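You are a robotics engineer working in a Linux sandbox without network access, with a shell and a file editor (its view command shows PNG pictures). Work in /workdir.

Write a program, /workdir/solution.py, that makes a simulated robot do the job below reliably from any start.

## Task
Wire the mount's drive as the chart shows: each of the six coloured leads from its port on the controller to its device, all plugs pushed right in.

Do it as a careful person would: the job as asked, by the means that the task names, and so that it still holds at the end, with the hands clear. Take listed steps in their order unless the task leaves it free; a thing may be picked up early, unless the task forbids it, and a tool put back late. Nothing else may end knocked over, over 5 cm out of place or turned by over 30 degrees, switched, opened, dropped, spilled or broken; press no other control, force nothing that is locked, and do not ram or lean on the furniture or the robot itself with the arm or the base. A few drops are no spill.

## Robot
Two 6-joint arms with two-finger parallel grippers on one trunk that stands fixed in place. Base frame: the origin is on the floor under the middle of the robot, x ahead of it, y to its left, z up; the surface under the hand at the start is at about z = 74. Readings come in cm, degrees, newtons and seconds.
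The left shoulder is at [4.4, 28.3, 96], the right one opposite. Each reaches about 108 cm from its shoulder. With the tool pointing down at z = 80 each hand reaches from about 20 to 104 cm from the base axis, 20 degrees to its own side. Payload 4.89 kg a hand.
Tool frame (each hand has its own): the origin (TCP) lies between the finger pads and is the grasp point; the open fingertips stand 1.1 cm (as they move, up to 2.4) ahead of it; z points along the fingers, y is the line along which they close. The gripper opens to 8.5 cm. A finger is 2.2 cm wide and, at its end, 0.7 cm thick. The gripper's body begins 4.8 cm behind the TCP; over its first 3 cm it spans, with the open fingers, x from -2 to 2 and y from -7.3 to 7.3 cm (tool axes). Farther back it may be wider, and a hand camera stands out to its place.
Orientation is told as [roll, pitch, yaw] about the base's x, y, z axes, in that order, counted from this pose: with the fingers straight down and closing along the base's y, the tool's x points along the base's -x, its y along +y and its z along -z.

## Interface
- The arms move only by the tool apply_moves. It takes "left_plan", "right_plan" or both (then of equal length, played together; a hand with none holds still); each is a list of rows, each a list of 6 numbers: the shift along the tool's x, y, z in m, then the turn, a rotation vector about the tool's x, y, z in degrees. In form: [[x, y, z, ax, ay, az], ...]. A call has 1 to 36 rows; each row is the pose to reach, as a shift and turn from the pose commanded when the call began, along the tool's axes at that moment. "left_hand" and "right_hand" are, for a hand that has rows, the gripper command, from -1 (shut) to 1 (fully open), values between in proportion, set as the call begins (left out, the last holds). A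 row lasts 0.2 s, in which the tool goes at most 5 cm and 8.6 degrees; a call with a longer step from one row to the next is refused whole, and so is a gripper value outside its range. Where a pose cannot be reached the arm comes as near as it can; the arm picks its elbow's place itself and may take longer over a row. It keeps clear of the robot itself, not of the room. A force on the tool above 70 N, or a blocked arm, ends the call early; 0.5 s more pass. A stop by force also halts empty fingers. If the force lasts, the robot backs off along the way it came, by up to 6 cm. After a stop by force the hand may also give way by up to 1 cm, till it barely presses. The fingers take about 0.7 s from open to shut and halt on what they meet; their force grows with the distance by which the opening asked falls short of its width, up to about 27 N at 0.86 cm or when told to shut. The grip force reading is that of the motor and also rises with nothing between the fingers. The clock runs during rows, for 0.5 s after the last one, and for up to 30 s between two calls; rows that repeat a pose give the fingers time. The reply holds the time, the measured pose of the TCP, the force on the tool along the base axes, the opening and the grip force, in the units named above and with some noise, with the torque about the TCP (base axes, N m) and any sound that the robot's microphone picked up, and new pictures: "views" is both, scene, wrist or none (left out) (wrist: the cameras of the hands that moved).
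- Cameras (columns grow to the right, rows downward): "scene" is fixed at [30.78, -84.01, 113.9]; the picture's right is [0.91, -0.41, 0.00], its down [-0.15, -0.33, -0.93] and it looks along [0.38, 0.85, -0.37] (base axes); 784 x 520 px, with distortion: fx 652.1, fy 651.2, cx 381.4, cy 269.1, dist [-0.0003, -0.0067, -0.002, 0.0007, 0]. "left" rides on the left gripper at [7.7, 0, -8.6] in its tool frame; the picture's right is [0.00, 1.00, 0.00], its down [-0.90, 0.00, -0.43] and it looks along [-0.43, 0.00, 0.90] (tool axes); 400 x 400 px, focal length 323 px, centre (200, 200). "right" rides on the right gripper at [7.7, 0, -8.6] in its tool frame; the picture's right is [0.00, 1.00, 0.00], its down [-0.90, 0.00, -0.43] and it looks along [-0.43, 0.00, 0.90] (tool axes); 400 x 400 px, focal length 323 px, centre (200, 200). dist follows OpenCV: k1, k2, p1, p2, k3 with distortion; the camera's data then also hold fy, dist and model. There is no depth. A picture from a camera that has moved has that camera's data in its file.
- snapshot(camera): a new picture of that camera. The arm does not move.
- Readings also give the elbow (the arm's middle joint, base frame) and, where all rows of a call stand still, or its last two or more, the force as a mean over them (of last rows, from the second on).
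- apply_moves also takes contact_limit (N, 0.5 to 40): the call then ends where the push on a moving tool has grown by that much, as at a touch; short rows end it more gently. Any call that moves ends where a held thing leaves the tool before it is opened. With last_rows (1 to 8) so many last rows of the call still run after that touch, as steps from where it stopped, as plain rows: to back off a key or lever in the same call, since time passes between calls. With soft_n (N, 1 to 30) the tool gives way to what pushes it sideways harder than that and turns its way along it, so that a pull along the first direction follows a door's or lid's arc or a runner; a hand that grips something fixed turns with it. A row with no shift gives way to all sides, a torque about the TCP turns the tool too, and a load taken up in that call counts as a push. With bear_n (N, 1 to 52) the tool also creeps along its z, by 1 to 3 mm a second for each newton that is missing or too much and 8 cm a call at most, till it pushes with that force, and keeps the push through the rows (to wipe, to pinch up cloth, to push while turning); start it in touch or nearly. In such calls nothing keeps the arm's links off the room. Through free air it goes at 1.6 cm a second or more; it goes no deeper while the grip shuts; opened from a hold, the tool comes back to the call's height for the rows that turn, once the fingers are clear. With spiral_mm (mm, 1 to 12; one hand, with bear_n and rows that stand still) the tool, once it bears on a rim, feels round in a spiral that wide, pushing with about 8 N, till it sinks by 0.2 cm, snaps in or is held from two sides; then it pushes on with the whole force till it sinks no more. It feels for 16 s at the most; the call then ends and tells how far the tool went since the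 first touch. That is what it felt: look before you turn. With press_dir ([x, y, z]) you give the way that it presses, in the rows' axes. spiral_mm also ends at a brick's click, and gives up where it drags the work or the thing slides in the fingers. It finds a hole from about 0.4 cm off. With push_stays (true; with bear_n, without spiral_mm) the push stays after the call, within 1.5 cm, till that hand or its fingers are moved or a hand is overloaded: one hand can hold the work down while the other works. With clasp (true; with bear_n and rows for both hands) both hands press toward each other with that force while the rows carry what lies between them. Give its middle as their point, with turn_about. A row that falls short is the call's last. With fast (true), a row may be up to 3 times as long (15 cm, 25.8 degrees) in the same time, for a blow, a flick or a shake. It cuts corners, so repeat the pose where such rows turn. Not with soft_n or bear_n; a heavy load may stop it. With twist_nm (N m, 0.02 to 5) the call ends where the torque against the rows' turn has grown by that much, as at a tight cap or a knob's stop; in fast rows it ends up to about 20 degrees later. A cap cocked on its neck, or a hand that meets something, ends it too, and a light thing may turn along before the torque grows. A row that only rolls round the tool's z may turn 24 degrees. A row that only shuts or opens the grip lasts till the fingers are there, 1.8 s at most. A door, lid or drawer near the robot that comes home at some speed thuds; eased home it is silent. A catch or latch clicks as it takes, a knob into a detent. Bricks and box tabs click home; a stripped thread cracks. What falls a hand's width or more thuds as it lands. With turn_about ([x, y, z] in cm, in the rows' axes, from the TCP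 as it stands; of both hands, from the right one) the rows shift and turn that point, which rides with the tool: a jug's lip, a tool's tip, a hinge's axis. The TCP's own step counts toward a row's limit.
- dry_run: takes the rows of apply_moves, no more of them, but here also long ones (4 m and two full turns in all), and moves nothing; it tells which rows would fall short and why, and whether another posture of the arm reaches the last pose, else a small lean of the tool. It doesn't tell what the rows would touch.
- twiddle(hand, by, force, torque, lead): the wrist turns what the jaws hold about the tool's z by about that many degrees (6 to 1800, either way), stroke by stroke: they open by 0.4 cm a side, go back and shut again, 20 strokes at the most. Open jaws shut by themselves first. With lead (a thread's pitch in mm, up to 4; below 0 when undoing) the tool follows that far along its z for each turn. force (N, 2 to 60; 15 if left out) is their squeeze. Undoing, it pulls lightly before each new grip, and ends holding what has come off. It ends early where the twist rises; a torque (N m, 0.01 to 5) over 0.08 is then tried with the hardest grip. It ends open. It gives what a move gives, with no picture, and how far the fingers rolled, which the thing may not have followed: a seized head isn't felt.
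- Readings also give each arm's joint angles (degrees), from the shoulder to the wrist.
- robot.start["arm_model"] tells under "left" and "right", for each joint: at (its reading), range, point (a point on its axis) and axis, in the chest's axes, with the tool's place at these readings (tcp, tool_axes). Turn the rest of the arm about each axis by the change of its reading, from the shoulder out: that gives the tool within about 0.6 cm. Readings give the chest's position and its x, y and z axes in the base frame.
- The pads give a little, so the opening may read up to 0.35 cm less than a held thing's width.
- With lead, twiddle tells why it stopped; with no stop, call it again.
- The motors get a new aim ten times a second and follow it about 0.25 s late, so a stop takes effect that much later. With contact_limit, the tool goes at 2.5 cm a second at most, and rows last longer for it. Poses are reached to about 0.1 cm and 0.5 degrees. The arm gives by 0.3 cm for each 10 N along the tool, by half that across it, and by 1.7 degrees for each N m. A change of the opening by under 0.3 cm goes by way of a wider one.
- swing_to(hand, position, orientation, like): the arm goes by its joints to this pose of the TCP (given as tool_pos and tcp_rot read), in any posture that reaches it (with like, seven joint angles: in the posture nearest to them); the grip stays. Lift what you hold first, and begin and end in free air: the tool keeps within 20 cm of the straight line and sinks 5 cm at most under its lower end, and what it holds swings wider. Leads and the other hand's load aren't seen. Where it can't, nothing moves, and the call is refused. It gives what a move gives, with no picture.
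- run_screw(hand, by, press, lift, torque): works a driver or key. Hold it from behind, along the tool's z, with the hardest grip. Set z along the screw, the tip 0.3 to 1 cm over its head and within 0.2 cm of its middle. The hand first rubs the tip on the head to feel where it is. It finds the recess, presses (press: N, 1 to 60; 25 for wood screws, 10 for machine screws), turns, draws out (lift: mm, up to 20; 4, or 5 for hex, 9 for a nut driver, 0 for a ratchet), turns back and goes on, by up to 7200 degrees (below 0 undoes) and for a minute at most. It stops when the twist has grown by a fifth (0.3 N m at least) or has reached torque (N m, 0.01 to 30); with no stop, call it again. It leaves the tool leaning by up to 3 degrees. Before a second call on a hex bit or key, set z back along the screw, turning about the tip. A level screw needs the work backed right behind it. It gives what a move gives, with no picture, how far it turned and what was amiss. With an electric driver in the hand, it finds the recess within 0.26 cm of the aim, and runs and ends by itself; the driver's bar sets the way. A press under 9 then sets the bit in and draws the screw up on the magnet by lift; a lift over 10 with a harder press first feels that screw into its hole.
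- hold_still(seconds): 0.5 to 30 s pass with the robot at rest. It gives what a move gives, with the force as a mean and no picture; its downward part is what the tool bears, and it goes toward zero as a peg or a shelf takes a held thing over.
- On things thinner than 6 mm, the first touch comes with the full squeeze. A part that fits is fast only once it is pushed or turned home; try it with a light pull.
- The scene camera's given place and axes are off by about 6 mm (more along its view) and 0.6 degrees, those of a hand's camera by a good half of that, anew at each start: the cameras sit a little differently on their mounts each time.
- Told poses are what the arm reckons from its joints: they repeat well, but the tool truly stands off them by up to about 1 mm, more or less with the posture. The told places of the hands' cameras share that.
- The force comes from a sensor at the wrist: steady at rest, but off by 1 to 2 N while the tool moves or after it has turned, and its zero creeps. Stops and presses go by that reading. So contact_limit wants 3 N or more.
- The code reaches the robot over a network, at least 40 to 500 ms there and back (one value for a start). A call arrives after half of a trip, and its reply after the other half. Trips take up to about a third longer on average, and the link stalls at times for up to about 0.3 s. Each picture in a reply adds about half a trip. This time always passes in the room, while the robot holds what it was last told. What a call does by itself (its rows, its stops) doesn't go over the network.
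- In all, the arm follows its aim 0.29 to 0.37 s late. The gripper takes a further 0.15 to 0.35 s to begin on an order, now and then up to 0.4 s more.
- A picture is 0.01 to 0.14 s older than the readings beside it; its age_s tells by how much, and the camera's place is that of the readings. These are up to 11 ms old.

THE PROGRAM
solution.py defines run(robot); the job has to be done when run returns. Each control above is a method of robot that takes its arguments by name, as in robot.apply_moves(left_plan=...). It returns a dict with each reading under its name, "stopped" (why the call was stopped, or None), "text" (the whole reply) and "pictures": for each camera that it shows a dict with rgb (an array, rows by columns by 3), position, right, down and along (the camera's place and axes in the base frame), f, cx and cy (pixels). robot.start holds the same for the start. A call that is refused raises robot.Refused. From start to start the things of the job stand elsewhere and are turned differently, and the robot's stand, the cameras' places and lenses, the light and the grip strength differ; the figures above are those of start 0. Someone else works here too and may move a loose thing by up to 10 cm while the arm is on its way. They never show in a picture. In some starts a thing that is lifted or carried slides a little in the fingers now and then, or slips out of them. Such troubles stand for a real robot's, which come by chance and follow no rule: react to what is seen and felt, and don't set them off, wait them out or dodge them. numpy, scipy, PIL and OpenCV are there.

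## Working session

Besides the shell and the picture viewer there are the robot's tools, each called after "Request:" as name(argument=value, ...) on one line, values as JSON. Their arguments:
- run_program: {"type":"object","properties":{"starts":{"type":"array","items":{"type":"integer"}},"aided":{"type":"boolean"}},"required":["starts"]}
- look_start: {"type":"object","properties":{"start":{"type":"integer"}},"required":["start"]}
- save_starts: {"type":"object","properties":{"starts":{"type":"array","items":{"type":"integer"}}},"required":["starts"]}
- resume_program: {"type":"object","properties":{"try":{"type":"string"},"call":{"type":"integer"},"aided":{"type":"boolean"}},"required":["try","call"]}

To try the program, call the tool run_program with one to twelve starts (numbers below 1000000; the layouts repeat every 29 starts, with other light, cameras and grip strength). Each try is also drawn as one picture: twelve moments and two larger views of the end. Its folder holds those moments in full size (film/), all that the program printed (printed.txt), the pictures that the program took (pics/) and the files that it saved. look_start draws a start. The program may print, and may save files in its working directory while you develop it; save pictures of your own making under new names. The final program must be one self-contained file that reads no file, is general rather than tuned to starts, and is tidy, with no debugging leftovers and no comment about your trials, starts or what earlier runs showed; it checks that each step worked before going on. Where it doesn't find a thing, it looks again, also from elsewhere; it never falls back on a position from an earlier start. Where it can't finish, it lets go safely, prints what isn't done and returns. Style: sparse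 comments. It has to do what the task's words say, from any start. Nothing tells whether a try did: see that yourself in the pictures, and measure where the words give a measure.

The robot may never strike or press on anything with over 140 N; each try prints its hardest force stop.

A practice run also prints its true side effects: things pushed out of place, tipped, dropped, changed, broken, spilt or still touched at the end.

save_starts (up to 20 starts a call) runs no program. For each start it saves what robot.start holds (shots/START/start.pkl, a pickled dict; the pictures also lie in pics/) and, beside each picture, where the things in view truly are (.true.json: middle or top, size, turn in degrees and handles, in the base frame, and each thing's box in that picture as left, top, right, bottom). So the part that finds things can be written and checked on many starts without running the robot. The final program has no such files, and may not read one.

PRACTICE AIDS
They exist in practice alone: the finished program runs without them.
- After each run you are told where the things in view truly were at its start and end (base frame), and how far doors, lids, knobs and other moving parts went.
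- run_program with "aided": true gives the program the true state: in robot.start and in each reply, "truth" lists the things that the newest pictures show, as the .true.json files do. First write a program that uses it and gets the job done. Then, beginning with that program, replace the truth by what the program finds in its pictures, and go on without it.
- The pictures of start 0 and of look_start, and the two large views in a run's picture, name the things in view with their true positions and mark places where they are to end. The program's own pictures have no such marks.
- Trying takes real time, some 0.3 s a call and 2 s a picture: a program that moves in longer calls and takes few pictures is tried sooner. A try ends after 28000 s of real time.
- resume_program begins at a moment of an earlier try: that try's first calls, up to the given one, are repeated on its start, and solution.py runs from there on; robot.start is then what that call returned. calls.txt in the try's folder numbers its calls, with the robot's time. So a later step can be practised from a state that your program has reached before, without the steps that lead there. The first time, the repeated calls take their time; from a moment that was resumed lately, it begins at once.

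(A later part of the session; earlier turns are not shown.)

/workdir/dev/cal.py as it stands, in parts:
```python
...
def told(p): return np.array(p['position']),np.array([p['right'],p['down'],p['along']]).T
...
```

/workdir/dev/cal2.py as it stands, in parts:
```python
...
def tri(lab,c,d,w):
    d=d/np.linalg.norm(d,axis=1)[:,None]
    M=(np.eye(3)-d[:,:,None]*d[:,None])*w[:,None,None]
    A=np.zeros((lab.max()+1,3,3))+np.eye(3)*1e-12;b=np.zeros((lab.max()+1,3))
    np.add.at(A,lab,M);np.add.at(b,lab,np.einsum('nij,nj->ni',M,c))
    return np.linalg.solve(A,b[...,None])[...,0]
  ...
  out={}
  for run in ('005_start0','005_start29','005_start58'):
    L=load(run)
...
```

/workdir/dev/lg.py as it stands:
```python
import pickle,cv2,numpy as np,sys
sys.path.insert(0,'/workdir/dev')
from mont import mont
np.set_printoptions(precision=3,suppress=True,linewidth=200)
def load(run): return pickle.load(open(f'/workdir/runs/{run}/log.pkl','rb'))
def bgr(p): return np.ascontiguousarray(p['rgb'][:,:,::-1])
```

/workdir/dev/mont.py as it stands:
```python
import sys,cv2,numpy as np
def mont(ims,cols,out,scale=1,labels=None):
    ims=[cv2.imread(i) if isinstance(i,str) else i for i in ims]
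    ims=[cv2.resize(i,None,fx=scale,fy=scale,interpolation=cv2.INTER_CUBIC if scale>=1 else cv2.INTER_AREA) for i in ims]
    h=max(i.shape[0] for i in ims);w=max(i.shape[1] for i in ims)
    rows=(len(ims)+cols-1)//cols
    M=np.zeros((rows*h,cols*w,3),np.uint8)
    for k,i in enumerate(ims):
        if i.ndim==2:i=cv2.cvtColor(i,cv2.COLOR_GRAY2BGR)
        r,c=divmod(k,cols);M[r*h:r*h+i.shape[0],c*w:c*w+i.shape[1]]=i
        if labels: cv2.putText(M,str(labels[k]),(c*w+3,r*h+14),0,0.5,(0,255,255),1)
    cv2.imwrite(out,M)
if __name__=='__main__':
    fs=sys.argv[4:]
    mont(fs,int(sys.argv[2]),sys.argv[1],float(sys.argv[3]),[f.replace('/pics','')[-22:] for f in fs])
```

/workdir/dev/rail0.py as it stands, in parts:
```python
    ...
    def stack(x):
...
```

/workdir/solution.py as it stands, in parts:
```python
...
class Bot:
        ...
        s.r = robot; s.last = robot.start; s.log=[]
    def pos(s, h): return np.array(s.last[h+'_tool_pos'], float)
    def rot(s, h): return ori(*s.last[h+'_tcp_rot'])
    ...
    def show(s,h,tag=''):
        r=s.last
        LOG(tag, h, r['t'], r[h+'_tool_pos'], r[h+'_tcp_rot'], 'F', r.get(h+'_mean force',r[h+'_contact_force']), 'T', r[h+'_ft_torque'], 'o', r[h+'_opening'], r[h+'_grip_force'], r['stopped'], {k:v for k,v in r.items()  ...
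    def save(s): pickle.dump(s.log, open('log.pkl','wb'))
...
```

```bash
cd /workdir; grep -v -E "^(left_|right_|chest|left j|right j|above|lift)" runs/006_start0/log.txt | sed 's/ None {}//; s/, /,/g; s/ left//; s/ right//' | cut -c1-330
```

```text
down 5.1 [69.29,-17.96,76.79] [-0.1,-12.0,-14.0] F [1.84,-1.29,0.24] T [0.18,0.25,0.05] o 3.0 0.0
shut 7.2 [69.28,-17.96,76.82] [-0.1,-12.0,-14.0] F [1.54,-1.38,0.91] T [0.22,0.18,0.05] o 1.58 27.1
goal [ 77.56753271 -14.5         79.49993085]
pre 10.7 [74.91,-14.52,79.53] [0.1,-12.2,-0.2] F [1.05,-0.28,0.18] T [0.09,0.0,0.02] o 1.58 26.8
pre 12.3 [75.86,-14.53,79.56] [0.2,-11.8,0.1] F [0.28,-0.42,0.04] T [0.07,0.03,-0.01] o 1.58 26.3
in 13.9 [76.08,-14.53,79.55] [0.2,-11.8,0.1] F [0.06,-0.47,-0.27] T [0.04,-0.03,-0.01] o 1.58 26.7
in 15.3 [76.31,-14.49,79.54] [0.2,-11.8,0.1] F [0.03,-0.45,-0.03] T [0.05,0.01,0.0] o 1.58 27.2
in 16.8 [76.46,-14.46,79.54] [0.3,-11.8,0.2] F [-0.66,0.49,0.15] T [0.09,0.02,0.07] o 1.58 26.1
in 18.2 [76.61,-14.49,79.54] [0.3,-11.7,0.2] F [-2.42,1.47,0.37] T [0.14,0.05,0.07] o 1.58 27.2
in 19.7 [76.86,-14.49,79.53] [0.3,-11.8,0.2] F [-2.13,1.39,0.38] T [0.08,0.04,0.08] o 1.58 26.9
in 21.1 [76.95,-14.47,79.55] [0.2,-11.6,0.1] F [-3.56,0.84,0.95] T [0.06,0.08,0.05] o 1.58 27.0
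in 22.6 [77.04,-14.45,79.56] [0.2,-11.5,0.2] F [-5.93,0.98,1.51] T [0.04,0.09,0.04] o 1.58 26.4
in 24.0 [77.19,-14.46,79.57] [0.3,-11.4,0.2] F [-8.93,1.27,1.21] T [0.07,0.15,0.06] o 1.58 27.1
in 25.4 [77.47,-14.45,79.53] [0.2,-11.4,0.1] F [-8.85,0.29,0.5] T [0.06,0.1,0.01] o 1.58 26.7
in 26.9 [77.62,-14.47,79.57] [0.2,-11.4,0.1] F [-9.35,0.52,0.71] T [0.1,0.13,0.0] o 1.58 26.7 None {'heard': 'snap'}
in 28.3 [77.63,-14.47,79.58] [0.2,-11.2,0.1] F [-16.23,-0.56,2.24] T [0.07,0.16,-0.02] o 1.58 26.7
in 29.8 [77.64,-14.47,79.58] [0.2,-11.1,0.1] F [-19.71,-0.2,3.07] T [0.05,0.19,-0.02] o 1.58 26.8
in 31.2 [77.66,-14.47,79.58] [0.1,-10.7,0.1] F [-26.04,-1.19,3.94] T [0.06,0.31,-0.03] o 1.58 27.0
done 32.5 [77.66,-14.47,79.58] [0.1,-10.7,0.1] F [-26.12,-1.09,3.93] T [0.03,0.26,-0.03] o 1.58 26.7
open 34.2 [78.02,-14.43,79.63] [0.3,-11.4,0.1] F [-10.44,1.32,2.86] T [0.03,0.25,0.0] o 2.31 0.4
up 35.9 [77.94,-14.48,84.55] [-0.3,-12.4,0.2] F [-0.01,-0.67,-0.48] T [0.0,0.07,0.01] o 2.28 0.1
down 40.9 [73.69,16.43,76.81] [-0.1,-12.1,24.1] F [-0.96,-1.09,-0.1] T [0.12,-0.18,0.03] o 3.0 0.1
shut 42.8 [73.69,16.43,76.81] [-0.1,-12.1,24.1] F [-1.01,-0.97,-0.07] T [0.09,-0.13,0.03] o 1.58 26.5
goal [77.58660843 18.         79.49334723]
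pre 46.6 [75.11,18.02,79.5] [0.0,-12.2,0.2] F [-0.49,-0.31,-0.62] T [0.04,-0.08,-0.01] o 1.58 27.0
pre 48.1 [75.92,17.96,79.5] [0.0,-12.2,0.2] F [-0.48,-0.01,-0.79] T [-0.01,-0.1,-0.02] o 1.58 27.1
in 49.7 [76.13,17.97,79.49] [0.0,-12.2,0.2] F [-0.53,-0.24,-0.65] T [0.05,-0.11,-0.01] o 1.58 26.5
in 51.1 [76.36,18.0,79.49] [0.0,-12.2,0.2] F [-0.64,0.21,-0.79] T [-0.02,-0.13,0.0] o 1.58 27.1
in 52.5 [76.52,18.02,79.53] [0.0,-12.1,0.3] F [-2.89,1.1,0.38] T [-0.03,-0.12,0.0] o 1.58 26.7
in 54.0 [76.64,18.03,79.5] [0.1,-12.0,0.4] F [-4.51,2.35,0.14] T [0.06,-0.16,0.06] o 1.58 26.9
in 55.4 [76.88,18.04,79.53] [0.1,-12.0,0.3] F [-3.91,1.22,-0.35] T [0.1,-0.06,0.05] o 1.58 26.9
in 56.8 [77.02,18.04,79.51] [0.1,-11.9,0.3] F [-7.02,1.38,0.32] T [0.09,-0.03,0.04] o 1.58 27.2
in 58.2 [77.12,18.04,79.54] [0.1,-11.7,0.3] F [-9.31,1.59,0.23] T [0.08,0.02,0.02] o 1.58 27.1
in 59.7 [77.33,18.03,79.53] [0.1,-11.7,0.3] F [-10.55,2.65,0.36] T [0.04,-0.01,0.03] o 1.58 26.9
in 61.1 [77.56,18.06,79.52] [0.1,-11.7,0.3] F [-9.82,2.75,-0.01] T [0.04,-0.05,0.03] o 1.58 27.5 None {'heard': 'snap'}
in 62.6 [77.6,18.06,79.53] [0.2,-11.6,0.3] F [-13.64,3.39,1.28] T [-0.02,0.08,0.02] o 1.58 27.0
in 64.0 [77.62,18.07,79.55] [0.2,-11.2,0.3] F [-20.73,3.73,2.92] T [0.04,0.18,0.04] o 1.58 26.5
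in 65.5 [77.63,18.07,79.56] [0.2,-11.1,0.2] F [-24.98,2.9,3.73] T [0.03,0.22,0.05] o 1.58 26.8
done 66.7 [77.63,18.07,79.56] [0.2,-11.1,0.2] F [-25.22,2.74,3.72] T [0.04,0.26,0.04] o 1.58 26.6
open 68.5 [77.95,18.0,79.63] [-0.1,-11.5,0.3] F [-12.16,2.23,2.53] T [0.0,0.0,0.01] o 2.31 0.1
up 70.1 [77.87,18.0,84.5] [0.1,-12.6,-0.1] F [-1.01,-0.13,-0.65] T [0.05,-0.12,-0.04] o 2.28 0.1
down 74.8 [62.71,8.97,76.79] [-0.2,-11.9,-28.1] F [0.72,0.93,-0.38] T [-0.13,0.01,-0.08] o 3.0 0.0
shut 76.8 [62.7,8.96,76.79] [0.3,-11.9,-28.2] F [0.78,1.09,-0.86] T [-0.15,0.06,-0.07] o 1.58 26.9
goal [77.53284275  2.65       79.56659858]
pre 80.7 [75.32,2.77,79.63] [-0.1,-12.0,0.2] F [0.16,-0.32,-0.51] T [-0.02,-0.08,-0.04] o 1.58 26.7
pre 82.3 [76.26,2.68,79.54] [-0.1,-12.0,0.2] F [-0.46,0.07,-0.83] T [0.0,-0.07,-0.02] o 1.58 26.7
in 86.8 [77.62,2.58,79.61] [0.3,-8.7,0.0] F [-8.19,0.02,-0.18] T [-0.04,-0.1,0.0] o 1.58 26.7 stopped in row 3 (left hand): it sank and bears again,or is held from two sides; the commanded pose is now the measured one {'the left tool went since the first touch': [0.75,-0.02,0.12],'heard': 'snap','stopped in row 3 (left hand)': '
t: 86.8
the tool went since the first touch: [0.75,-0.02,0.12]
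heard: snap
stopped in row 3 (left hand): it sank and bears again,or is held from two sides; the commanded pose is now the measured one
done 88.1 [77.62,2.58,79.61] [0.3,-8.7,0.0] F [-1.61,0.47,-0.46] T [-0.03,-0.16,-0.01] o 1.58 26.5
open 89.8 [77.45,2.6,79.57] [0.3,-8.7,0.0] F [-0.24,0.12,-0.79] T [-0.01,-0.05,-0.04] o 2.28 0.0
up 91.5 [77.18,2.63,84.61] [-0.2,-11.9,0.1] F [-0.54,0.2,-0.35] T [-0.03,-0.09,-0.05] o 2.28 0.0
down 95.7 [73.46,-6.8,76.72] [0.0,-11.9,11.2] F [-0.21,0.19,0.94] T [-0.05,-0.06,-0.02] o 3.0 0.0
shut 97.6 [73.47,-6.8,76.73] [0.0,-11.9,11.2] F [-0.26,0.06,1.09] T [-0.04,-0.02,-0.02] o 1.58 26.3
goal [77.60904229 -4.15       79.30670274]
pre 100.7 [74.61,-4.8,79.71] [1.9,-14.1,1.2] F [-10.6,-10.9,4.3] T [1.29,-1.23,0.13] o 1.58 26.4
pre 101.9 [74.61,-4.79,79.7] [1.9,-14.1,1.2] F [-10.4,-10.7,4.6] T [1.28,-1.2,0.14] o 1.58 27.0
in 119.1 [74.37,-5.37,79.52] [-0.7,-13.7,2.0] F [-8.11,-8.6,3.37] T [0.9,-0.84,0.12] o 1.58 27.2 None {'the right tool went since the first touch': [-0.25,-0.58,-0.17]}
t: 119.1
right hand out of reach,approached as far as the arm can: row 3 (row 3: the arm would meet the robot's body; short by 0.0 cm and 0.0 degrees)
the tool went since the first touch: [-0.25,-0.58,-0.17]
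done 120.3 [74.37,-5.37,79.52] [-0.7,-13.7,2.0] F [-6.96,-7.31,2.93] T [0.88,-0.82,0.11] o 1.58 26.5
open 122.1 [74.21,-5.35,79.47] [-0.9,-13.3,1.4] F [-5.21,-7.61,3.56] T [0.96,-0.59,0.04] o 2.28 0.1
up 123.2 [74.19,-5.39,79.61] [-1.0,-13.3,1.5] F [-5.5,-8.0,1.5] T [0.93,-0.64,0.03] o 2.28 0.1
down 128.5 [64.28,-37.61,76.75] [0.1,-11.9,33.0] F [-1.5,1.31,1.15] T [-0.23,-0.17,-0.08] o 3.0 0.1
shut 130.6 [64.28,-37.61,76.76] [0.1,-11.9,33.0] F [-1.61,1.29,1.41] T [-0.23,-0.2,-0.08] o 1.58 27.1
goal [ 77.57981157 -29.9         79.4365583 ]
pre 134.8 [75.48,-29.81,79.45] [0.1,-12.2,0.2] F [0.86,-0.62,-0.18] T [0.11,0.04,0.02] o 1.58 26.2
pre 136.4 [76.37,-29.97,79.44] [0.0,-11.7,-0.1] F [0.49,-0.54,0.07] T [0.06,0.06,0.02] o 1.58 26.9
in 137.9 [76.59,-29.95,79.44] [0.0,-11.7,-0.1] F [0.48,-0.68,-0.09] T [0.08,0.02,0.0] o 1.58 26.6
in 139.3 [76.8,-29.94,79.47] [0.0,-11.7,-0.1] F [-0.74,-0.44,0.16] T [0.07,0.01,0.02] o 1.58 26.8
in 140.8 [76.92,-29.92,79.49] [0.0,-11.6,-0.1] F [-2.81,-0.85,0.71] T [0.04,0.12,0.01] o 1.58 27.2
in 142.2 [77.02,-29.95,79.48] [0.0,-11.5,-0.1] F [-5.87,-1.08,1.21] T [0.05,0.05,0.02] o 1.58 27.2
in 143.7 [77.13,-29.92,79.49] [-0.1,-11.3,-0.1] F [-8.65,-1.84,1.96] T [0.02,0.18,-0.03] o 1.58 26.7
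in 145.2 [77.35,-29.94,79.49] [-0.1,-11.4,-0.1] F [-8.35,-1.62,1.84] T [0.05,0.1,-0.01] o 1.58 27.0
in 146.6 [77.56,-29.93,79.5] [-0.1,-11.4,-0.1] F [-8.12,-1.67,2.1] T [0.08,0.12,0.01] o 1.58 27.2 None {'heard': 'snap'}
in 148.1 [77.6,-29.93,79.5] [-0.1,-11.2,-0.1] F [-12.52,-1.94,3.59] T [0.06,0.21,0.0] o 1.58 26.9
in 149.5 [77.62,-29.94,79.51] [-0.1,-10.8,-0.1] F [-20.22,-2.3,5.01] T [0.06,0.29,0.0] o 1.58 27.5
in 151.0 [77.63,-29.94,79.52] [-0.1,-10.7,-0.1] F [-24.21,-2.22,5.36] T [0.07,0.35,0.0] o 1.58 26.4
done 152.2 [77.63,-29.94,79.52] [-0.1,-10.7,-0.1] F [-24.3,-2.15,5.42] T [0.12,0.3,0.01] o 1.58 27.3
open 153.9 [78.03,-29.99,79.55] [-0.1,-11.5,-0.1] F [-8.31,-3.16,3.76] T [0.01,0.18,-0.01] o 2.38 1.2
up 155.6 [77.86,-29.88,84.47] [-0.1,-12.5,-0.1] F [0.49,-0.68,0.03] T [0.06,0.07,0.0] o 2.28 0.1
```

```bash
cd /workdir; python3 - <<'E'
import sys; sys.path.insert(0,'dev')
from lg import *
L=load('006_start0')
ims=[];lb=[];pv=None
for t,r in L:
    for h in ('left','right'):
        if h in r['pictures'] and t in('above','shut','lift','pre','done','up') and t!=pv: ims.append(bgr(r['pictures'][h])[100:,60:340]);lb.append(t)
    pv=t
mont(ims,6,'v/a.png',1,lb)
E
```

```text
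(no output)
```

View /workdir/v/a.png

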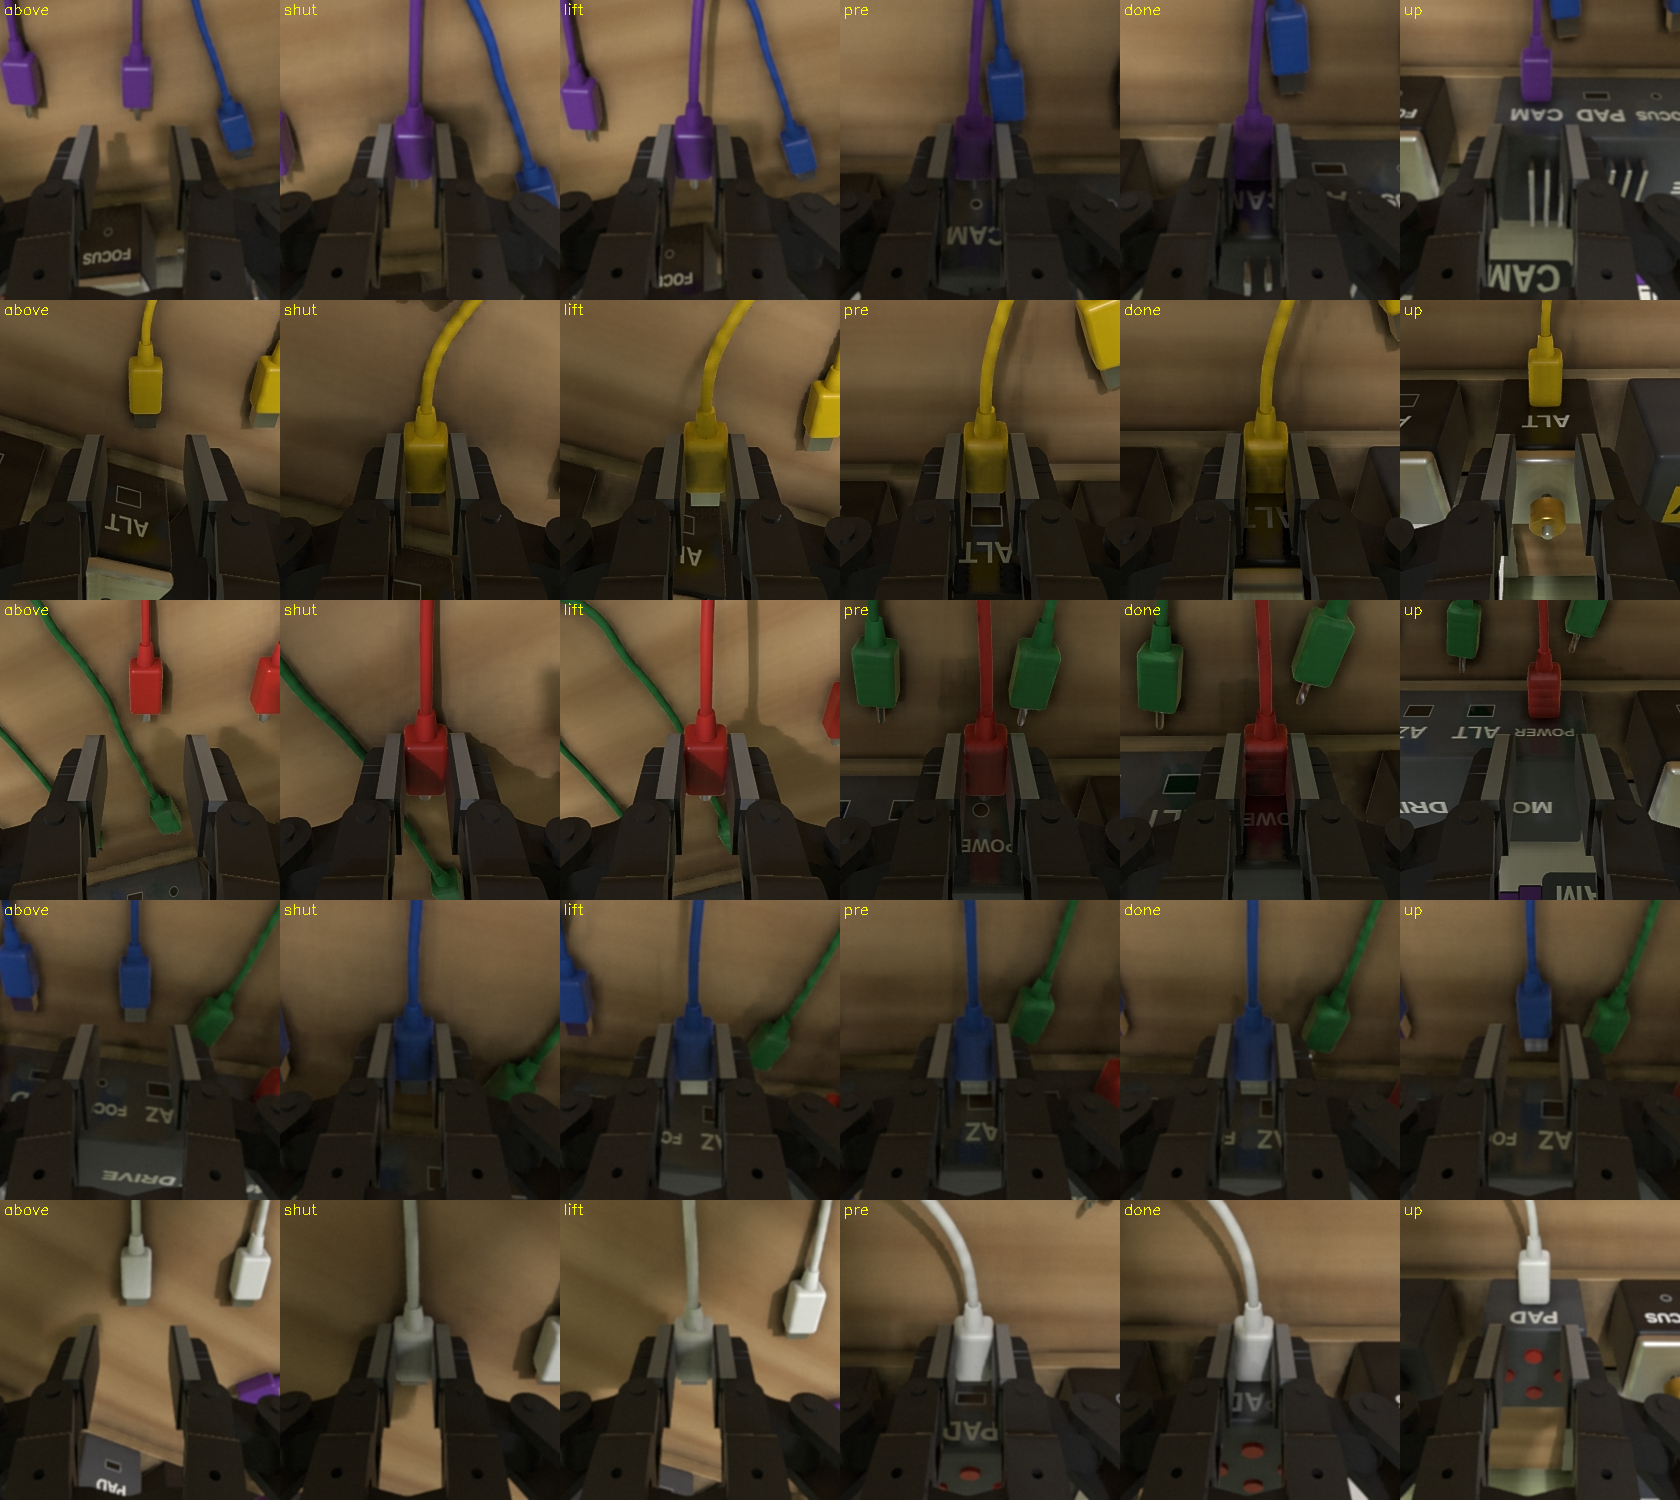

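```bash
cd /workdir/dev; cat > t.py <<'E'
from cal2 import *
import json
P=[]
for s in range(32):
    d=pickle.load(open(f'../shots/{s}/start.pkl','rb'))
    for h in('left','right'):P.append((d['pictures'][h],76))
for run in('006_start0','005_start29','005_start58'):
    for t,r in load(run)[::2]:
        for h in('left','right'):
            if h in r['pictures']:P.append((r['pictures'][h],77))
H=np.zeros((2,700,700));Cc=np.zeros((2,700,700,3));meds=[]
vv,uu=np.mgrid[:400,:400]
for p,xm in P:
    c,R=told(p);d=np.stack([(uu-200)/323,(vv-200)/323,0*uu+1],-1)@R.T;X=c+d*((75-c[2])/d[...,2:])
    m=(X[...,0]<xm)&(vv<235)&(d[...,2]<0)&(X[...,1]>-55)
    im=cv2.GaussianBlur(p['rgb'].astype(np.float32),(0,0),.8)[m];l=np.log(im+8)
    q=np.c_[l[:,0]-l[:,1],l[:,2]-l[:,1]]
    md=np.median(q,0);meds.append(md)
    for k,z in enumerate((q,q-md+[.25,-.42])):
        i=((z[:,0]+1.5)*200).astype(int).clip(0,699);j=((1.3-z[:,1])*200).astype(int).clip(0,699)
        np.add.at(H[k],(j,i),1);np.add.at(Cc[k],(j,i),im/im.max(1,keepdims=True))
print(np.mean(meds,0),np.std(meds,0),np.min(meds,0),np.max(meds,0))
ims=[]
for k in(0,1):
    im=(Cc[k]/np.maximum(H[k],1)[...,None]*np.clip(np.log1p(H[k])/5,0,1)[...,None]*255).astype(np.uint8)[...,::-1].copy()
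    for v in np.arange(-2,2,.5):
        i=int((v+1.5)*200);j=int((1.3-v)*200)
        cv2.line(im,(i,0),(i,699),(70,70,70));cv2.line(im,(0,j),(699,j),(70,70,70));cv2.putText(im,str(v),(i,690),0,.4,(255,255,255));cv2.putText(im,str(v),(0,j),0,.4,(255,255,255))
    ims.append(im)
mont(ims,2,'../v/a.png')
E
python3 t.py
```

```text
[ 0.186 -0.352] [0.033 0.039] [ 0.082 -0.432] [ 0.29  -0.245]
```

View /workdir/v/a.png

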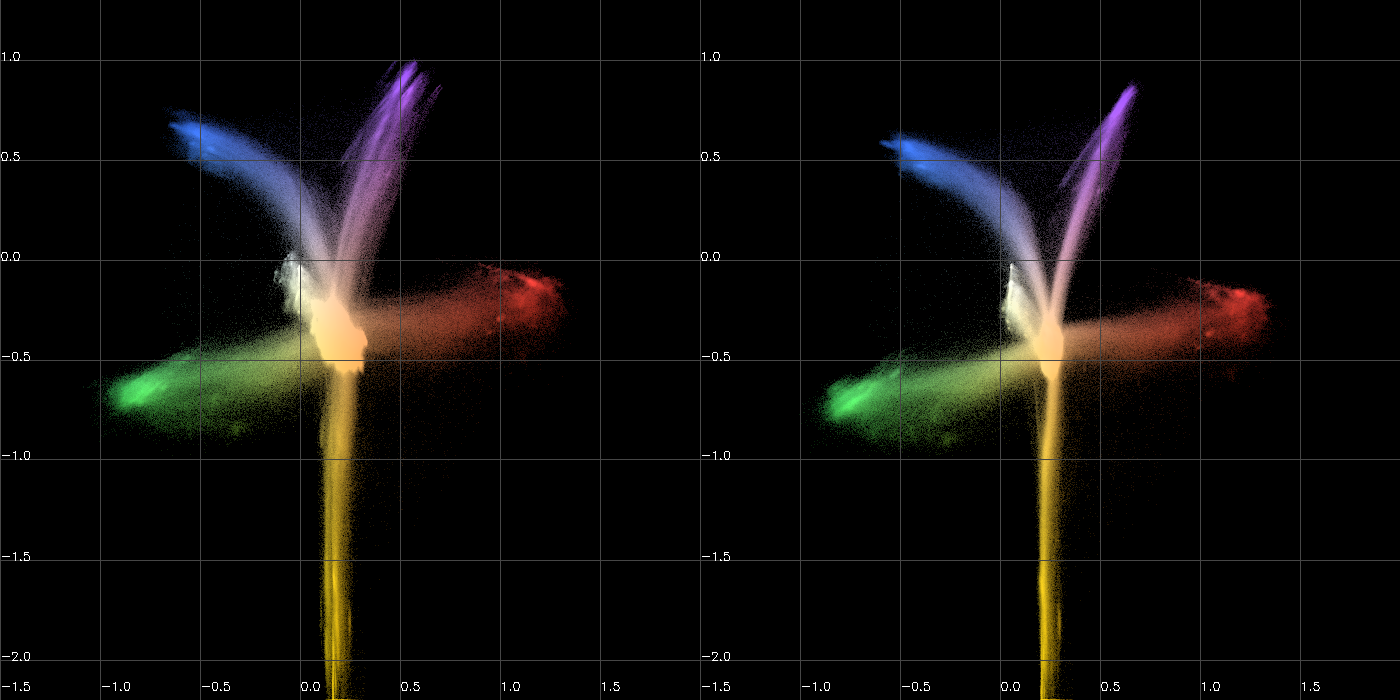

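```bash
mkdir -p /workdir/src; cd /workdir/src; cat > a_head.py <<'E'
"""Wires the mount drive: six leads, each from its port on the controller to its device.

Lengths are in cm, angles in degrees. The rail's frame has its origin on the table under the
middle of the controller's front, x into the sockets and y to the left. A plug's frame has its
origin in the middle of its body, x toward its tip and y across its width.
"""
import itertools
from collections import Counter, namedtuple
from functools import cached_property

import cv2
import numpy as np
from scipy import ndimage
from scipy.optimize import least_squares
from scipy.spatial import cKDTree
from scipy.spatial.transform import Rotation

HANDS = ("left", "right")
SIDE = {"left": 1, "right": -1}
TABLE = 74.0

# The chart. port, device: the sockets' y on the rail; tip: length of the plug's metal;
# rim: the socket rim's radius, or its half width and half height.
Lead = namedtuple("Lead", "port device tip rim names")
LEADS = {
    "red": Lead(8.5, 32.5, 1.0, (0.36,), ("POWER", "BATTERY")),
    "yellow": Lead(5.1, 24.0, 1.3, (0.69, 0.49), ("ALT", "ALT MOTOR")),
    "blue": Lead(1.7, 16.5, 1.3, (0.69, 0.49), ("AZ", "AZ MOTOR")),
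    "green": Lead(-1.7, -16.5, 1.4, (0.27,), ("FOCUS", "FOCUS MOTOR")),
    "white": Lead(-5.1, -24.0, 0.9, (0.72, 0.32), ("PAD", "PAD")),
    "purple": Lead(-8.5, -32.5, 1.4, (0.27,), ("CAM", "CAM")),
}
COLOURS = list(LEADS)
SOCKET_Z = 3.4
BOARD_Z = 1.4
BOXES = ((32.5, 7.4), (24, 4.9), (16.5, 4.9), (0, 21.2), (-16.5, 4.5), (-24, 5.4), (-32.5, 6.0))
BODY = np.array([1.4, 0.8, 0.7])

# log(R/G) and log(B/G) of each lead, counted from those of the table's wood.
TINTS = np.array([(0.9, 0.18), (0.0, -1.3), (-0.7, 0.97), (-0.98, -0.27), (-0.18, 0.18), (0.33, 1.15)])

DOWN = np.diag([-1.0, 1.0, -1.0])
UP = np.array([0.0, 0.0, 1.0])


class Trouble(Exception):
    """A step did not work."""


# ---------------------------------------------------------------- geometry

def euler(roll=0.0, pitch=0.0, yaw=0.0):
    return Rotation.from_euler("xyz", [roll, pitch, yaw], degrees=True).as_matrix()


def turn(vector):
    return cv2.Rodrigues(np.radians(np.asarray(vector, float)))[0]


def turn_vector(matrix):
    return Rotation.from_matrix(matrix).as_rotvec(degrees=True)


def norm(v):
    return np.linalg.norm(v, axis=-1)


def unit(v):
    return v / np.maximum(norm(v), 1e-9)[..., None]


def heading(v):
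    return np.degrees(np.arctan2(v[1], v[0]))


def corners(xs, ys, zs):
    return np.array(list(itertools.product(xs, ys, zs)), float)


class Pose:
    def __init__(self, p, R=np.eye(3)):
        self.p, self.R = np.array(p, float), np.array(R, float)

    def __matmul__(self, other):
        return Pose(self.out(other.p), self.R @ other.R)

    def inverse(self):
        return Pose(-self.p @ self.R, self.R.T)

    def out(self, points):
        return np.asarray(points, float) @ self.R.T + self.p

    def into(self, points):
        return (np.asarray(points, float) - self.p) @ self.R

    def shifted(self, by):
        return Pose(self.p + by, self.R)


CAMERA_LEAN = 25.47
NOMINAL_MOUNT = Pose([7.7, 0, -8.6], euler(0, -CAMERA_LEAN, 0) @ euler(0, 0, 90))


def fingertip(opening):
    """How far the fingertips stand ahead of the TCP; they swing on a 5.75 cm link."""
    return np.sqrt(5.75 ** 2 - (opening / 2 - 0.55) ** 2) - 3.3


def aim(target, distance, tilt, yaw=0.0, roll=0.0):
    """The tool pose whose camera looks at target, tilt away from straight down."""
    R = euler(0, CAMERA_LEAN - tilt, yaw) @ DOWN @ NOMINAL_MOUNT.R @ euler(0, 0, roll)
    return Pose(target - distance * R[:, 2], R) @ NOMINAL_MOUNT.inverse()


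E
cat > b_view.py <<'E'
# ---------------------------------------------------------------- pictures

class View:
    """One picture of a hand camera."""

    def __init__(self, reading, hand, mount):
        picture = reading["pictures"][hand]
        axes = Rotation.from_matrix(np.array([picture[k] for k in ("right", "down", "along")]).T)
        self.tool = Pose(reading[hand + "_tool_pos"], axes.as_matrix() @ NOMINAL_MOUNT.R.T)
        self.hand, self.mount = hand, mount
        self.camera = self.tool @ mount
        self.opening = reading[hand + "_opening"]
        self.rgb = np.ascontiguousarray(picture["rgb"], np.uint8)
        self.shape = self.rgb.shape[:2]
        self.f = picture["f"]
        self.middle = np.array([picture["cx"], picture["cy"]]) - 0.5

    def project(self, points, camera=None):
        q = (camera or self.camera).into(points)
        return q[..., :2] / np.maximum(q[..., 2:], 0.5) * self.f + self.middle

    def rays(self, pixels):
        q = (pixels - self.middle) / self.f
        return np.concatenate([q, np.ones_like(q[..., :1])], -1)

    def sample(self, image, points, outside=0.0):
        q = self.project(points).astype(np.float32)
        return cv2.remap(image, q, None, cv2.INTER_LINEAR, borderValue=(outside,) * 4)

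    @cached_property
    def directions(self):
        rows, columns = np.indices(self.shape)
        return self.rays(np.stack([columns, rows], -1)) @ self.camera.R.T

    @cached_property
    def depth(self):
        """The table's depth at each pixel."""
        return (self.camera.p[2] - TABLE) / np.maximum(-self.directions[..., 2], 0.05)

    @cached_property
    def clear(self):
        """The pixels that the gripper leaves free."""
        mask = np.ones(self.shape, np.uint8)
        y, z = self.opening / 2, fingertip(self.opening)
        parts = (corners((-1.1, 1.1), (y, y + 0.8), (z - 3.8, z)),
                 corners((-0.8, 0.8), (y + 0.1, y + 1.5), (z - 3.8, z - 0.3)),
                 np.vstack([corners((-2, 2), (y + 0.1, y + 3.3), (z - 3.8,)),
                            corners((-2, 2), (0.7, 7.0), (-8,))]))
        for part, side in itertools.product(parts, (1, -1)):
            outline = cv2.convexHull((self.project(part * [1, side, 1], self.mount) * 8).astype(np.int32))
            cv2.fillConvexPoly(mask, outline, 0, shift=3)
        mask[int(0.94 * len(mask)):] = 0
        return mask > 0

    @cached_property
    def logs(self):
        """Log colours, counted from those of the wood."""
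        logs = np.log(cv2.GaussianBlur(self.rgb.astype(np.float32), (0, 0), 0.8) + 8)
        r, b = logs[..., 0] - logs[..., 1], logs[..., 2] - logs[..., 1]
        wood = self.clear & (abs(r - 0.2) < 0.17) & (abs(b + 0.38) < 0.2) & (logs[..., 1] > 3.9)
        if wood.sum() < 500:
            wood = self.clear
        return logs - np.float32([np.median(r[wood]), 0, np.median(b[wood])]) - np.median(logs[wood, 1])

    @cached_property
    def colours(self):
        """For each lead, how much of each pixel is of its colour (0 to 1)."""
        tint = self.logs[..., ::2] - self.logs[..., 1:2]
        share = tint @ TINTS.T / norm(TINTS) ** 2
        aside = abs(tint @ (unit(TINTS)[:, ::-1] * [1, -1]).T)
        slack = 0.3 * share * norm(TINTS) + 0.08
        masks = np.clip(share, 0, 1) * np.clip((slack - aside) / 0.08, 0, 1)
        white = COLOURS.index("white")
        masks[..., white] = 0
        tinted = cv2.dilate(masks.max(-1).astype(np.float32), np.ones((3, 3)))
        masks[..., white] = (np.clip(-tint[..., 0] / 0.22 + tint[..., 1] / 0.9, 0, 1)
                             * np.clip((0.6 - tinted) / 0.15, 0, 1)
                             * np.clip((self.logs[..., 2] + 0.15) / 0.25, 0, 1))
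        return np.ascontiguousarray(masks.transpose(2, 0, 1), np.float32)


# ---------------------------------------------------------------- camera mounts

def peak(values, k):
    """Where a parabola through the samples round index k has its top."""
    a, b, c = values[k - 1:k + 2]
    return k + np.clip((a - c) / (2 * (a - 2 * b + c) - 1e-9), -1, 1)


def pad_edges(views):
    """Points on the pads' outline (tool frame), where they show, the edges' normals there, and
    the camera's place that follows from them."""
    view = views[0]
    y, z = view.opening / 2 + 0.01, fingertip(view.opening)
    edges = [([-1.07, y, z - d], [0, 0, 1], [-1, 0, 0]) for d in np.linspace(0.6, 3.2, 14)]
    edges += [([d, y, z], [1, 0, 0], [0, 0, 1]) for d in np.linspace(-0.6, 0.6, 8)]
    edges += [([0.945, y + d, z - 0.14], [0, 1, 0], [1, 0, 1]) for d in np.linspace(0.15, 0.5, 6)]
    points, along, outward = np.concatenate([edges, np.array(edges) * [1, -1, 1]]).transpose(1, 0, 2)
    image = np.mean([v.rgb[..., 0] for v in views], 0)

    def shown(p, where=points):
        return view.project(where, Pose(p, NOMINAL_MOUNT.R))

    place = NOMINAL_MOUNT.p
    for reach in (26, 8, 3):
        pixels = shown(place)
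        normals = unit((shown(place, points + 0.01 * along) - pixels)[:, ::-1] * [1, -1])
        normals *= np.sign((normals * (shown(place, points + 0.01 * outward) - pixels)).sum(1))[:, None]
        steps = np.arange(-reach - 3, reach + 3.1, 0.25)
        lines = pixels[:, None] + steps[:, None] * normals[:, None]
        profiles = ndimage.map_coordinates(image, [lines[..., 1], lines[..., 0]], order=1, mode="nearest")
        slopes = ndimage.gaussian_filter1d(profiles, 4, order=1)
        offsets = np.array([steps[0] + 0.25 * peak(s, 12 + s[12:-12].argmax()) for s in slopes])
        found = pixels + normals * offsets[:, None]
        place = least_squares(lambda p: ((shown(p) - found) * normals).sum(1), place,
                              loss="soft_l1", f_scale=0.3).x
    return points, found, normals, place


def feature_matches(views):
    """Matched features over all pairs of views: the views' indices and the rays in each."""
    features = []
    for view in views:
        grey = (255 * (cv2.cvtColor(view.rgb, cv2.COLOR_RGB2GRAY) / 255) ** 0.6).astype(np.uint8)
        free = cv2.erode(view.clear.astype(np.uint8), np.ones((31, 31)))
        keys, looks = cv2.SIFT_create(600, 3, 0.02, 10, 1.6, True).detectAndCompute(grey, free)
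        if len(keys) < 10:
            raise Trouble("too little to see for calibrating a camera")
        small = np.array([k.size < 14 for k in keys])
        features.append((view.rays(np.array([k.pt for k in keys])[small]), unit(np.sqrt(looks[small]))))
    matches = []
    for i, j in itertools.combinations(range(len(views)), 2):
        likeness = features[i][1] @ features[j][1].T
        a, b = np.arange(len(likeness)), likeness.argmax(1)
        good = (likeness.argmax(0)[b] == a) & (likeness[a, b] > 0.94)
        matches.append((np.full(good.sum(), i), np.full(good.sum(), j),
                        features[i][0][a[good]], features[j][0][b[good]]))
    return [np.concatenate(part) for part in zip(*matches)]


def fit_mount(views):
    """The camera's true pose on the hand: the pads give its place, the room its turn."""
    points, found, normals, place = pad_edges(views)
    first, second, rays_a, rays_b = feature_matches(views)

    def mount(x):
        return Pose(x[:3], NOMINAL_MOUNT.R @ turn(x[3:]))

    def pad_errors(x):
        return ((views[0].project(points, mount(x)) - found) * normals).sum(1)

    def match_errors(x):
        cameras = [v.tool @ mount(x) for v in views]
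        p, R = np.array([c.p for c in cameras]), np.array([c.R for c in cameras])
        a, b = np.einsum("nij,nj->ni", R[first], rays_a), np.einsum("nij,nj->ni", R[second], rays_b)
        na, nb = np.cross(p[second] - p[first], a), np.cross(p[second] - p[first], b)
        return views[0].f * (na * b).sum(1) / (np.hypot(norm(na), norm(nb)) + 1e-9)

    x = np.r_[place, 0, 0, 0]
    for gate, scale in ((8, 2), (3, 0.7), (1.5, 0.4)):
        keep = abs(match_errors(x)) < gate
        x = least_squares(lambda x: np.r_[match_errors(x)[keep], np.tile(pad_errors(x), 6)], x,
                          loss="cauchy", f_scale=scale).x
    debug("mount", views[0].hand, x, keep.sum(), np.median(abs(match_errors(x)[keep])), np.median(abs(pad_errors(x))))
    if keep.sum() < 150 or np.median(abs(pad_errors(x))) > 1:
        raise Trouble(f"the {views[0].hand} camera could not be calibrated")
    return mount(x)


# ---------------------------------------------------------------- the rail and its sockets

def grid(xs, ys, zs):
    return np.stack(np.meshgrid(xs, ys, zs, indexing="ij"), -1).squeeze()


def find_rail(views):
    """The rail's rough pose, from the row of dark boxes on the light board, and the match's quality."""
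    step = 0.25
    xs, ys = np.arange(55, 110, step), np.arange(-70, 60, step)
    us, vs = np.arange(-1.5 + step / 2, 1.5, step), np.arange(-38, 38.1, step)
    boxes = np.any([abs(vs - y) < width / 2 for y, width in BOXES], 0)
    pattern = np.where(us[:, None] < 0, 0.5, np.where(boxes, -1.0, 1.0)).astype(np.float32)
    images = [np.where(v.clear, np.clip(v.logs[..., 0], -1.2, -0.1), -9).astype(np.float32) for v in views]
    best = (-1.0, None)
    for yaw in np.arange(-16, 16.1, 1.0):
        frame = Pose([0, 0, TABLE], euler(yaw=yaw))
        points = frame.out(grid(xs, ys, BOARD_Z))
        plan = np.max([v.sample(image, points, -9) for v, image in zip(views, images)], 0)
        plan[plan < -1.3] = -0.4
        plan[::2, ::2] += 0.1
        match = cv2.matchTemplate(plan, pattern, cv2.TM_CCOEFF_NORMED)
        i, j = np.unravel_index(match.argmax(), match.shape)
        if match[i, j] > best[0]:
            best = (match[i, j], frame @ Pose([xs[i] - us[0], ys[j] - vs[0], 0]))
    return best[1], best[0]


def find_rim(view, rail, y, rim, reach):
    """The pixel at the middle of a socket's bright rim, if that shows near where rail puts it."""
    step = 0.03

    def patch(margin):
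        ny, nz = int((rim[0] + margin) / step), int((rim[-1] + margin) / step)
        return grid(0, np.arange(-ny, ny + 1) * step, np.arange(-nz, nz + 1) * step)

    def ridges(image):
        return cv2.GaussianBlur(image, (0, 0), 1.2) - cv2.GaussianBlur(image, (0, 0), 4)

    points = rail.out(patch(0.35 + reach) + [0, y, SOCKET_Z])
    if view.sample(view.clear.astype(np.float32), points).min() < 1:
        return None
    q = patch(0.35)[..., 1:]
    off_rim = norm(q) - rim[0] if len(rim) == 1 else (abs(q) - rim).max(-1)
    pattern = ridges(np.exp(-0.5 * (off_rim / 0.06) ** 2).astype(np.float32))
    image = ridges(view.sample(np.log(view.rgb.mean(-1, dtype=np.float32) + 20), points))
    match = cv2.matchTemplate(image, pattern, cv2.TM_CCOEFF_NORMED)
    i, j = np.unravel_index(match[1:-1, 1:-1].argmax(), np.array(match.shape) - 2)
    if match[i + 1, j + 1] < max(0.55, match.max()):
        return None
    dy, dz = (np.array([peak(match[:, j + 1], i + 1), peak(match[i + 1], j + 1)])
              - (np.array(match.shape) - 1) / 2) * step
    return view.project(rail.out([0, y + dy, SOCKET_Z + dz]))


def fit_rail(views, rough):
    """The rail's pose that puts the sockets where their rims show."""
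    rail = rough
    for reach in (0.8, 0.2):
        seen = [(v, y, find_rim(v, rail, y, lead.rim, reach))
                for v in views for lead in LEADS.values() for y in (lead.port, lead.device)]
        seen = [s for s in seen if s[2] is not None]
        if len(seen) < 10 or len({y for _, y, _ in seen}) < 5:
            raise Trouble("too few sockets show")

        def pose(x):
            return Pose(rough.p + x[:3], rough.R @ euler(x[3], 0, x[4]))

        def errors(x):
            at = pose(x)
            return np.concatenate([v.project(at.out([0, y, SOCKET_Z])) - pixel for v, y, pixel in seen])

        fit = least_squares(errors, np.zeros(5), loss="soft_l1", f_scale=0.3)
        rail = pose(fit.x)
    debug("rail", views[0].hand, rail.p, turn_vector(rail.R), fit.x[:3], len(seen), np.median(abs(fit.fun)), abs(fit.fun).max())
    debug(" by socket", {y: np.mean([e for e, s in zip(fit.fun.reshape(-1, 2), seen) if s[1] == y], 0).round(1).tolist() for y in sorted({s[1] for s in seen})})
    if np.median(abs(fit.fun)) > 0.8:
        raise Trouble("the sockets do not fit the rail")
    return rail


E
cat > d_arms.py <<'E'
# ---------------------------------------------------------------- the arms

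class Arms:
    def __init__(self, robot):
        self.robot = robot
        self.now = robot.start
        self.mounts = {hand: NOMINAL_MOUNT for hand in HANDS}

    def pose(self, hand):
        return Pose(self.now[hand + "_tool_pos"], euler(*self.now[hand + "_tcp_rot"]) @ DOWN)

    def opening(self, hand):
        return self.now[hand + "_opening"]

    def force(self, hand):
        return np.array(self.now.get(hand + "_mean force", self.now[hand + "_contact_force"]))

    def play(self, plans, settle=0, opening=None, look=False, **options):
        """Plays rows for one hand or both; gives the views at the end if asked to look."""
        length = max(map(len, plans.values())) + settle
        for hand, rows in plans.items():
            options[hand + "_plan"] = rows + rows[-1:] * (length - len(rows))
            if opening is not None:
                options[hand + "_hand"] = float(np.clip(opening / 4.25 - 1, -1, 1))
        if look:
            options["views"] = "wrist"
        self.now = self.robot.apply_moves(**options)
        return [View(self.now, hand, self.mounts[hand]) for hand in plans if look]

    def rows(self, hand, path, step):
        start = last = self.pose(hand)
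        rows = []
        for goal in path:
            shift, spin = goal.p - last.p, turn_vector(last.R.T @ goal.R)
            count = int(max(norm(shift) / step, norm(spin) / 8)) + 1
            for share in np.arange(1, count + 1) / count:
                row = start.inverse() @ Pose(last.p + share * shift, last.R @ turn(share * spin))
                rows.append(np.r_[row.p / 100, turn_vector(row.R)].tolist())
            last = goal
        return rows

    def move(self, paths, step=4.5, settle=0, look=False, **options):
        """Takes each hand to a pose, or through a list of poses, in straight lines."""
        starts = {hand: self.pose(hand) for hand in paths}
        plans = {hand: self.rows(hand, path if isinstance(path, list) else [path], step)
                 for hand, path in paths.items()}
        if max(map(len, plans.values())) <= 32:
            return self.play(plans, max(settle, 2 * look), look=look, **options)
        self.play({hand: rows[:30] for hand, rows in plans.items()}, **options)
        if self.now["stopped"]:
            return self.play({hand: [[0.0] * 6] for hand in plans}, 2, look=True) if look else []
        rest = {hand: [starts[hand] @ Pose(100 * np.array(row[:3]), turn(row[3:]))
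                       for row in rows[min(30, len(rows) - 1):]] for hand, rows in plans.items()}
        return self.move(rest, step + 0.01, settle, look, **options)

    def nudge(self, hand, by=(0, 0, 0), step=0.2, settle=2, **options):
        """Shifts the hand's aim by a vector in the base frame."""
        shift = np.asarray(by, float) @ self.pose(hand).R
        count = int(norm(shift) / step) + 1
        rows = [np.r_[shift * k / count / 100, 0, 0, 0].tolist() for k in range(1, count + 1)]
        return self.play({hand: rows}, settle, **options)


E
cat > e_job.py <<'E'
# ---------------------------------------------------------------- the job

class Job:
    def __init__(self, robot):
        self.arms = Arms(robot)
        self.rail = None
        self.rails = {}

    def locate_rail(self):
        views = []
        for x, z, tilt in ((58, 103, 22), (50, 106, 15), (64, 103, 30)):
            for y in (10, -5, -20):
                views += self.arms.move({hand: Pose([x, y + 22 * SIDE[hand], z], euler(0, -tilt, 0) @ DOWN)
                                         for hand in HANDS}, opening=8.5, look=True)
            self.rail, quality = find_rail(views)
            debug("rough", self.rail.p, heading(self.rail.R[:, 0]), quality)
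            if quality > 0.6:
                return
        raise Trouble("the controller and the devices were not found")

    def calibrate(self, shift):
        looks = ((33, 50, 0, 0), (23, 50, 0, 0), (27, 58, 24, 0), (28, 50, 20, 30), (28, 50, -12, 25),
                 (27, 58, -24, 0), (28, 50, -20, -30), (28, 50, 12, -25), (26, 68, 0, 0), (27, 36, 0, 0))
        views = []
        for look in looks:
            views += self.arms.move({hand: self.rail @ aim(np.array([3, 20 * SIDE[hand] + shift, 6]), *look)
                                     for hand in HANDS}, settle=3, opening=8.5, look=True)
        for hand in HANDS:
            self.arms.mounts[hand] = fit_mount([v for v in views if v.hand == hand])

    def locate_sockets(self, shift):
        views = []
        for y, tilt in ((15, 58), (7, 45), (0, 62), (-7, 45), (-15, 58)):
            views += self.arms.move({hand: self.rail @ aim(np.array([0, 20 * SIDE[hand] + y + shift, 4]), 19, tilt)
                                     for hand in HANDS}, settle=3, look=True)
        # Each arm reckons its pose a little differently, so each keeps its own rail.
        self.rails = {hand: fit_rail([v for v in views if v.hand == hand], self.rail) for hand in HANDS}
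        self.rail = Pose(np.mean([r.p for r in self.rails.values()], 0),
                         euler(yaw=np.mean([heading(r.R[:, 0]) for r in self.rails.values()])))

    def survey(self):
        views = []
        for y, x in ((-19, -27), (-6.5, -35), (6.5, -27), (19, -35)):
            views += self.arms.move({hand: self.rail @ Pose([x + 8.7, 25.5 * SIDE[hand] + y, 22], euler(0, -8, 0) @ DOWN)
                                     for hand in HANDS}, opening=8.5, look=True)
        return views


def run(robot):
    job = Job(robot)
    job.locate_rail()
    job.calibrate(0)
    job.locate_sockets(0)
    job.survey()
    a = job.arms
    debug(robot.dry_run(left_plan=a.rows("left", [Pose([90, -25, 80], DOWN)], 4.5)[-1:]))
    debug(robot.dry_run(left_plan=a.rows("left", [Pose([70, 35, 80], DOWN)], 4.5)[-1:]))
E
cat > z_dev.py <<'E'


import pickle, sys, time, traceback
np.set_printoptions(precision=2, suppress=True, linewidth=250, legacy="1.25")
_LOG, _TEXT = [], []
def debug(*a):
    s = " ".join(f"{x:.3f}" if isinstance(x, (float, np.floating)) else str(x) for x in a)
    if _LOG: _TEXT.append(f"[{len(_LOG) - 1}] " + s)
    else: print(s)
class _Rec:
    def __init__(s, r):
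        s.r, s.start, s.Refused = r, r.start, r.Refused
        _LOG.append(("start", r.start))
    def __getattr__(s, name):
        def f(**k):
            tag = "/".join([q.name for q in traceback.extract_stack()[:-1] if q.name not in ("play", "move", "nudge")][-2:])
            r = getattr(s.r, name)(**k)
            q = dict(r); q["pictures"] = {c: dict(p, rgb=cv2.imencode(".png", p["rgb"])[1]) for c, p in r.get("pictures", {}).items()}
            q["args"] = k
            _LOG.append((tag, q))
            if r.get("stopped") or r.get("heard") or (name != "dry_run" and "out of reach" in r["text"]):
                debug("   !", tag, r.get("stopped"), r.get("heard"), [l[:200] for l in r["text"].split("\n") if "out of reach" in l])
            return r
        return f
_run = run
def run(robot):
    t0, c0 = time.time(), time.process_time()
    try:
        _run(_Rec(robot))
    except Exception:
        debug(traceback.format_exc()); print(traceback.format_exc()[-600:])
    finally:
        debug("real", time.time() - t0, "cpu", time.process_time() - c0)
        open("log.txt", "w").write("\n".join(_TEXT) + "\n")
        pickle.dump(_LOG, open("log.pkl", "wb"))
E
cat > ../build.sh <<'E'
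cd /workdir; cat src/[a-z]_*.py > solution.py; python3 -c "import solution"
E
cat > ../dev/lg.py <<'E'
import pickle,cv2,numpy as np,sys,glob
sys.path[:0]=['/workdir/dev','/workdir']
from mont import mont
np.set_printoptions(precision=3,suppress=True,linewidth=200)
def load(run):
    L=pickle.load(open(f'/workdir/runs/{run}/log.pkl','rb'))
    for t,r in L:
        for p in r.get('pictures',{}).values():
            if p['rgb'].ndim<3:p['rgb']=cv2.imdecode(p['rgb'],1)
    return L
def bgr(p): return np.ascontiguousarray(p['rgb'][:,:,::-1])
E
sh ../build.sh; df -h /workdir; free -g
```

```text
Filesystem      Size  Used Avail Use% Mounted on
/dev/vda        252G  1.7G   80G   3% /
               total        used        free      shared  buff/cache   available
Mem:               3           0           3           0           0           3
Swap:              0           0           0
```

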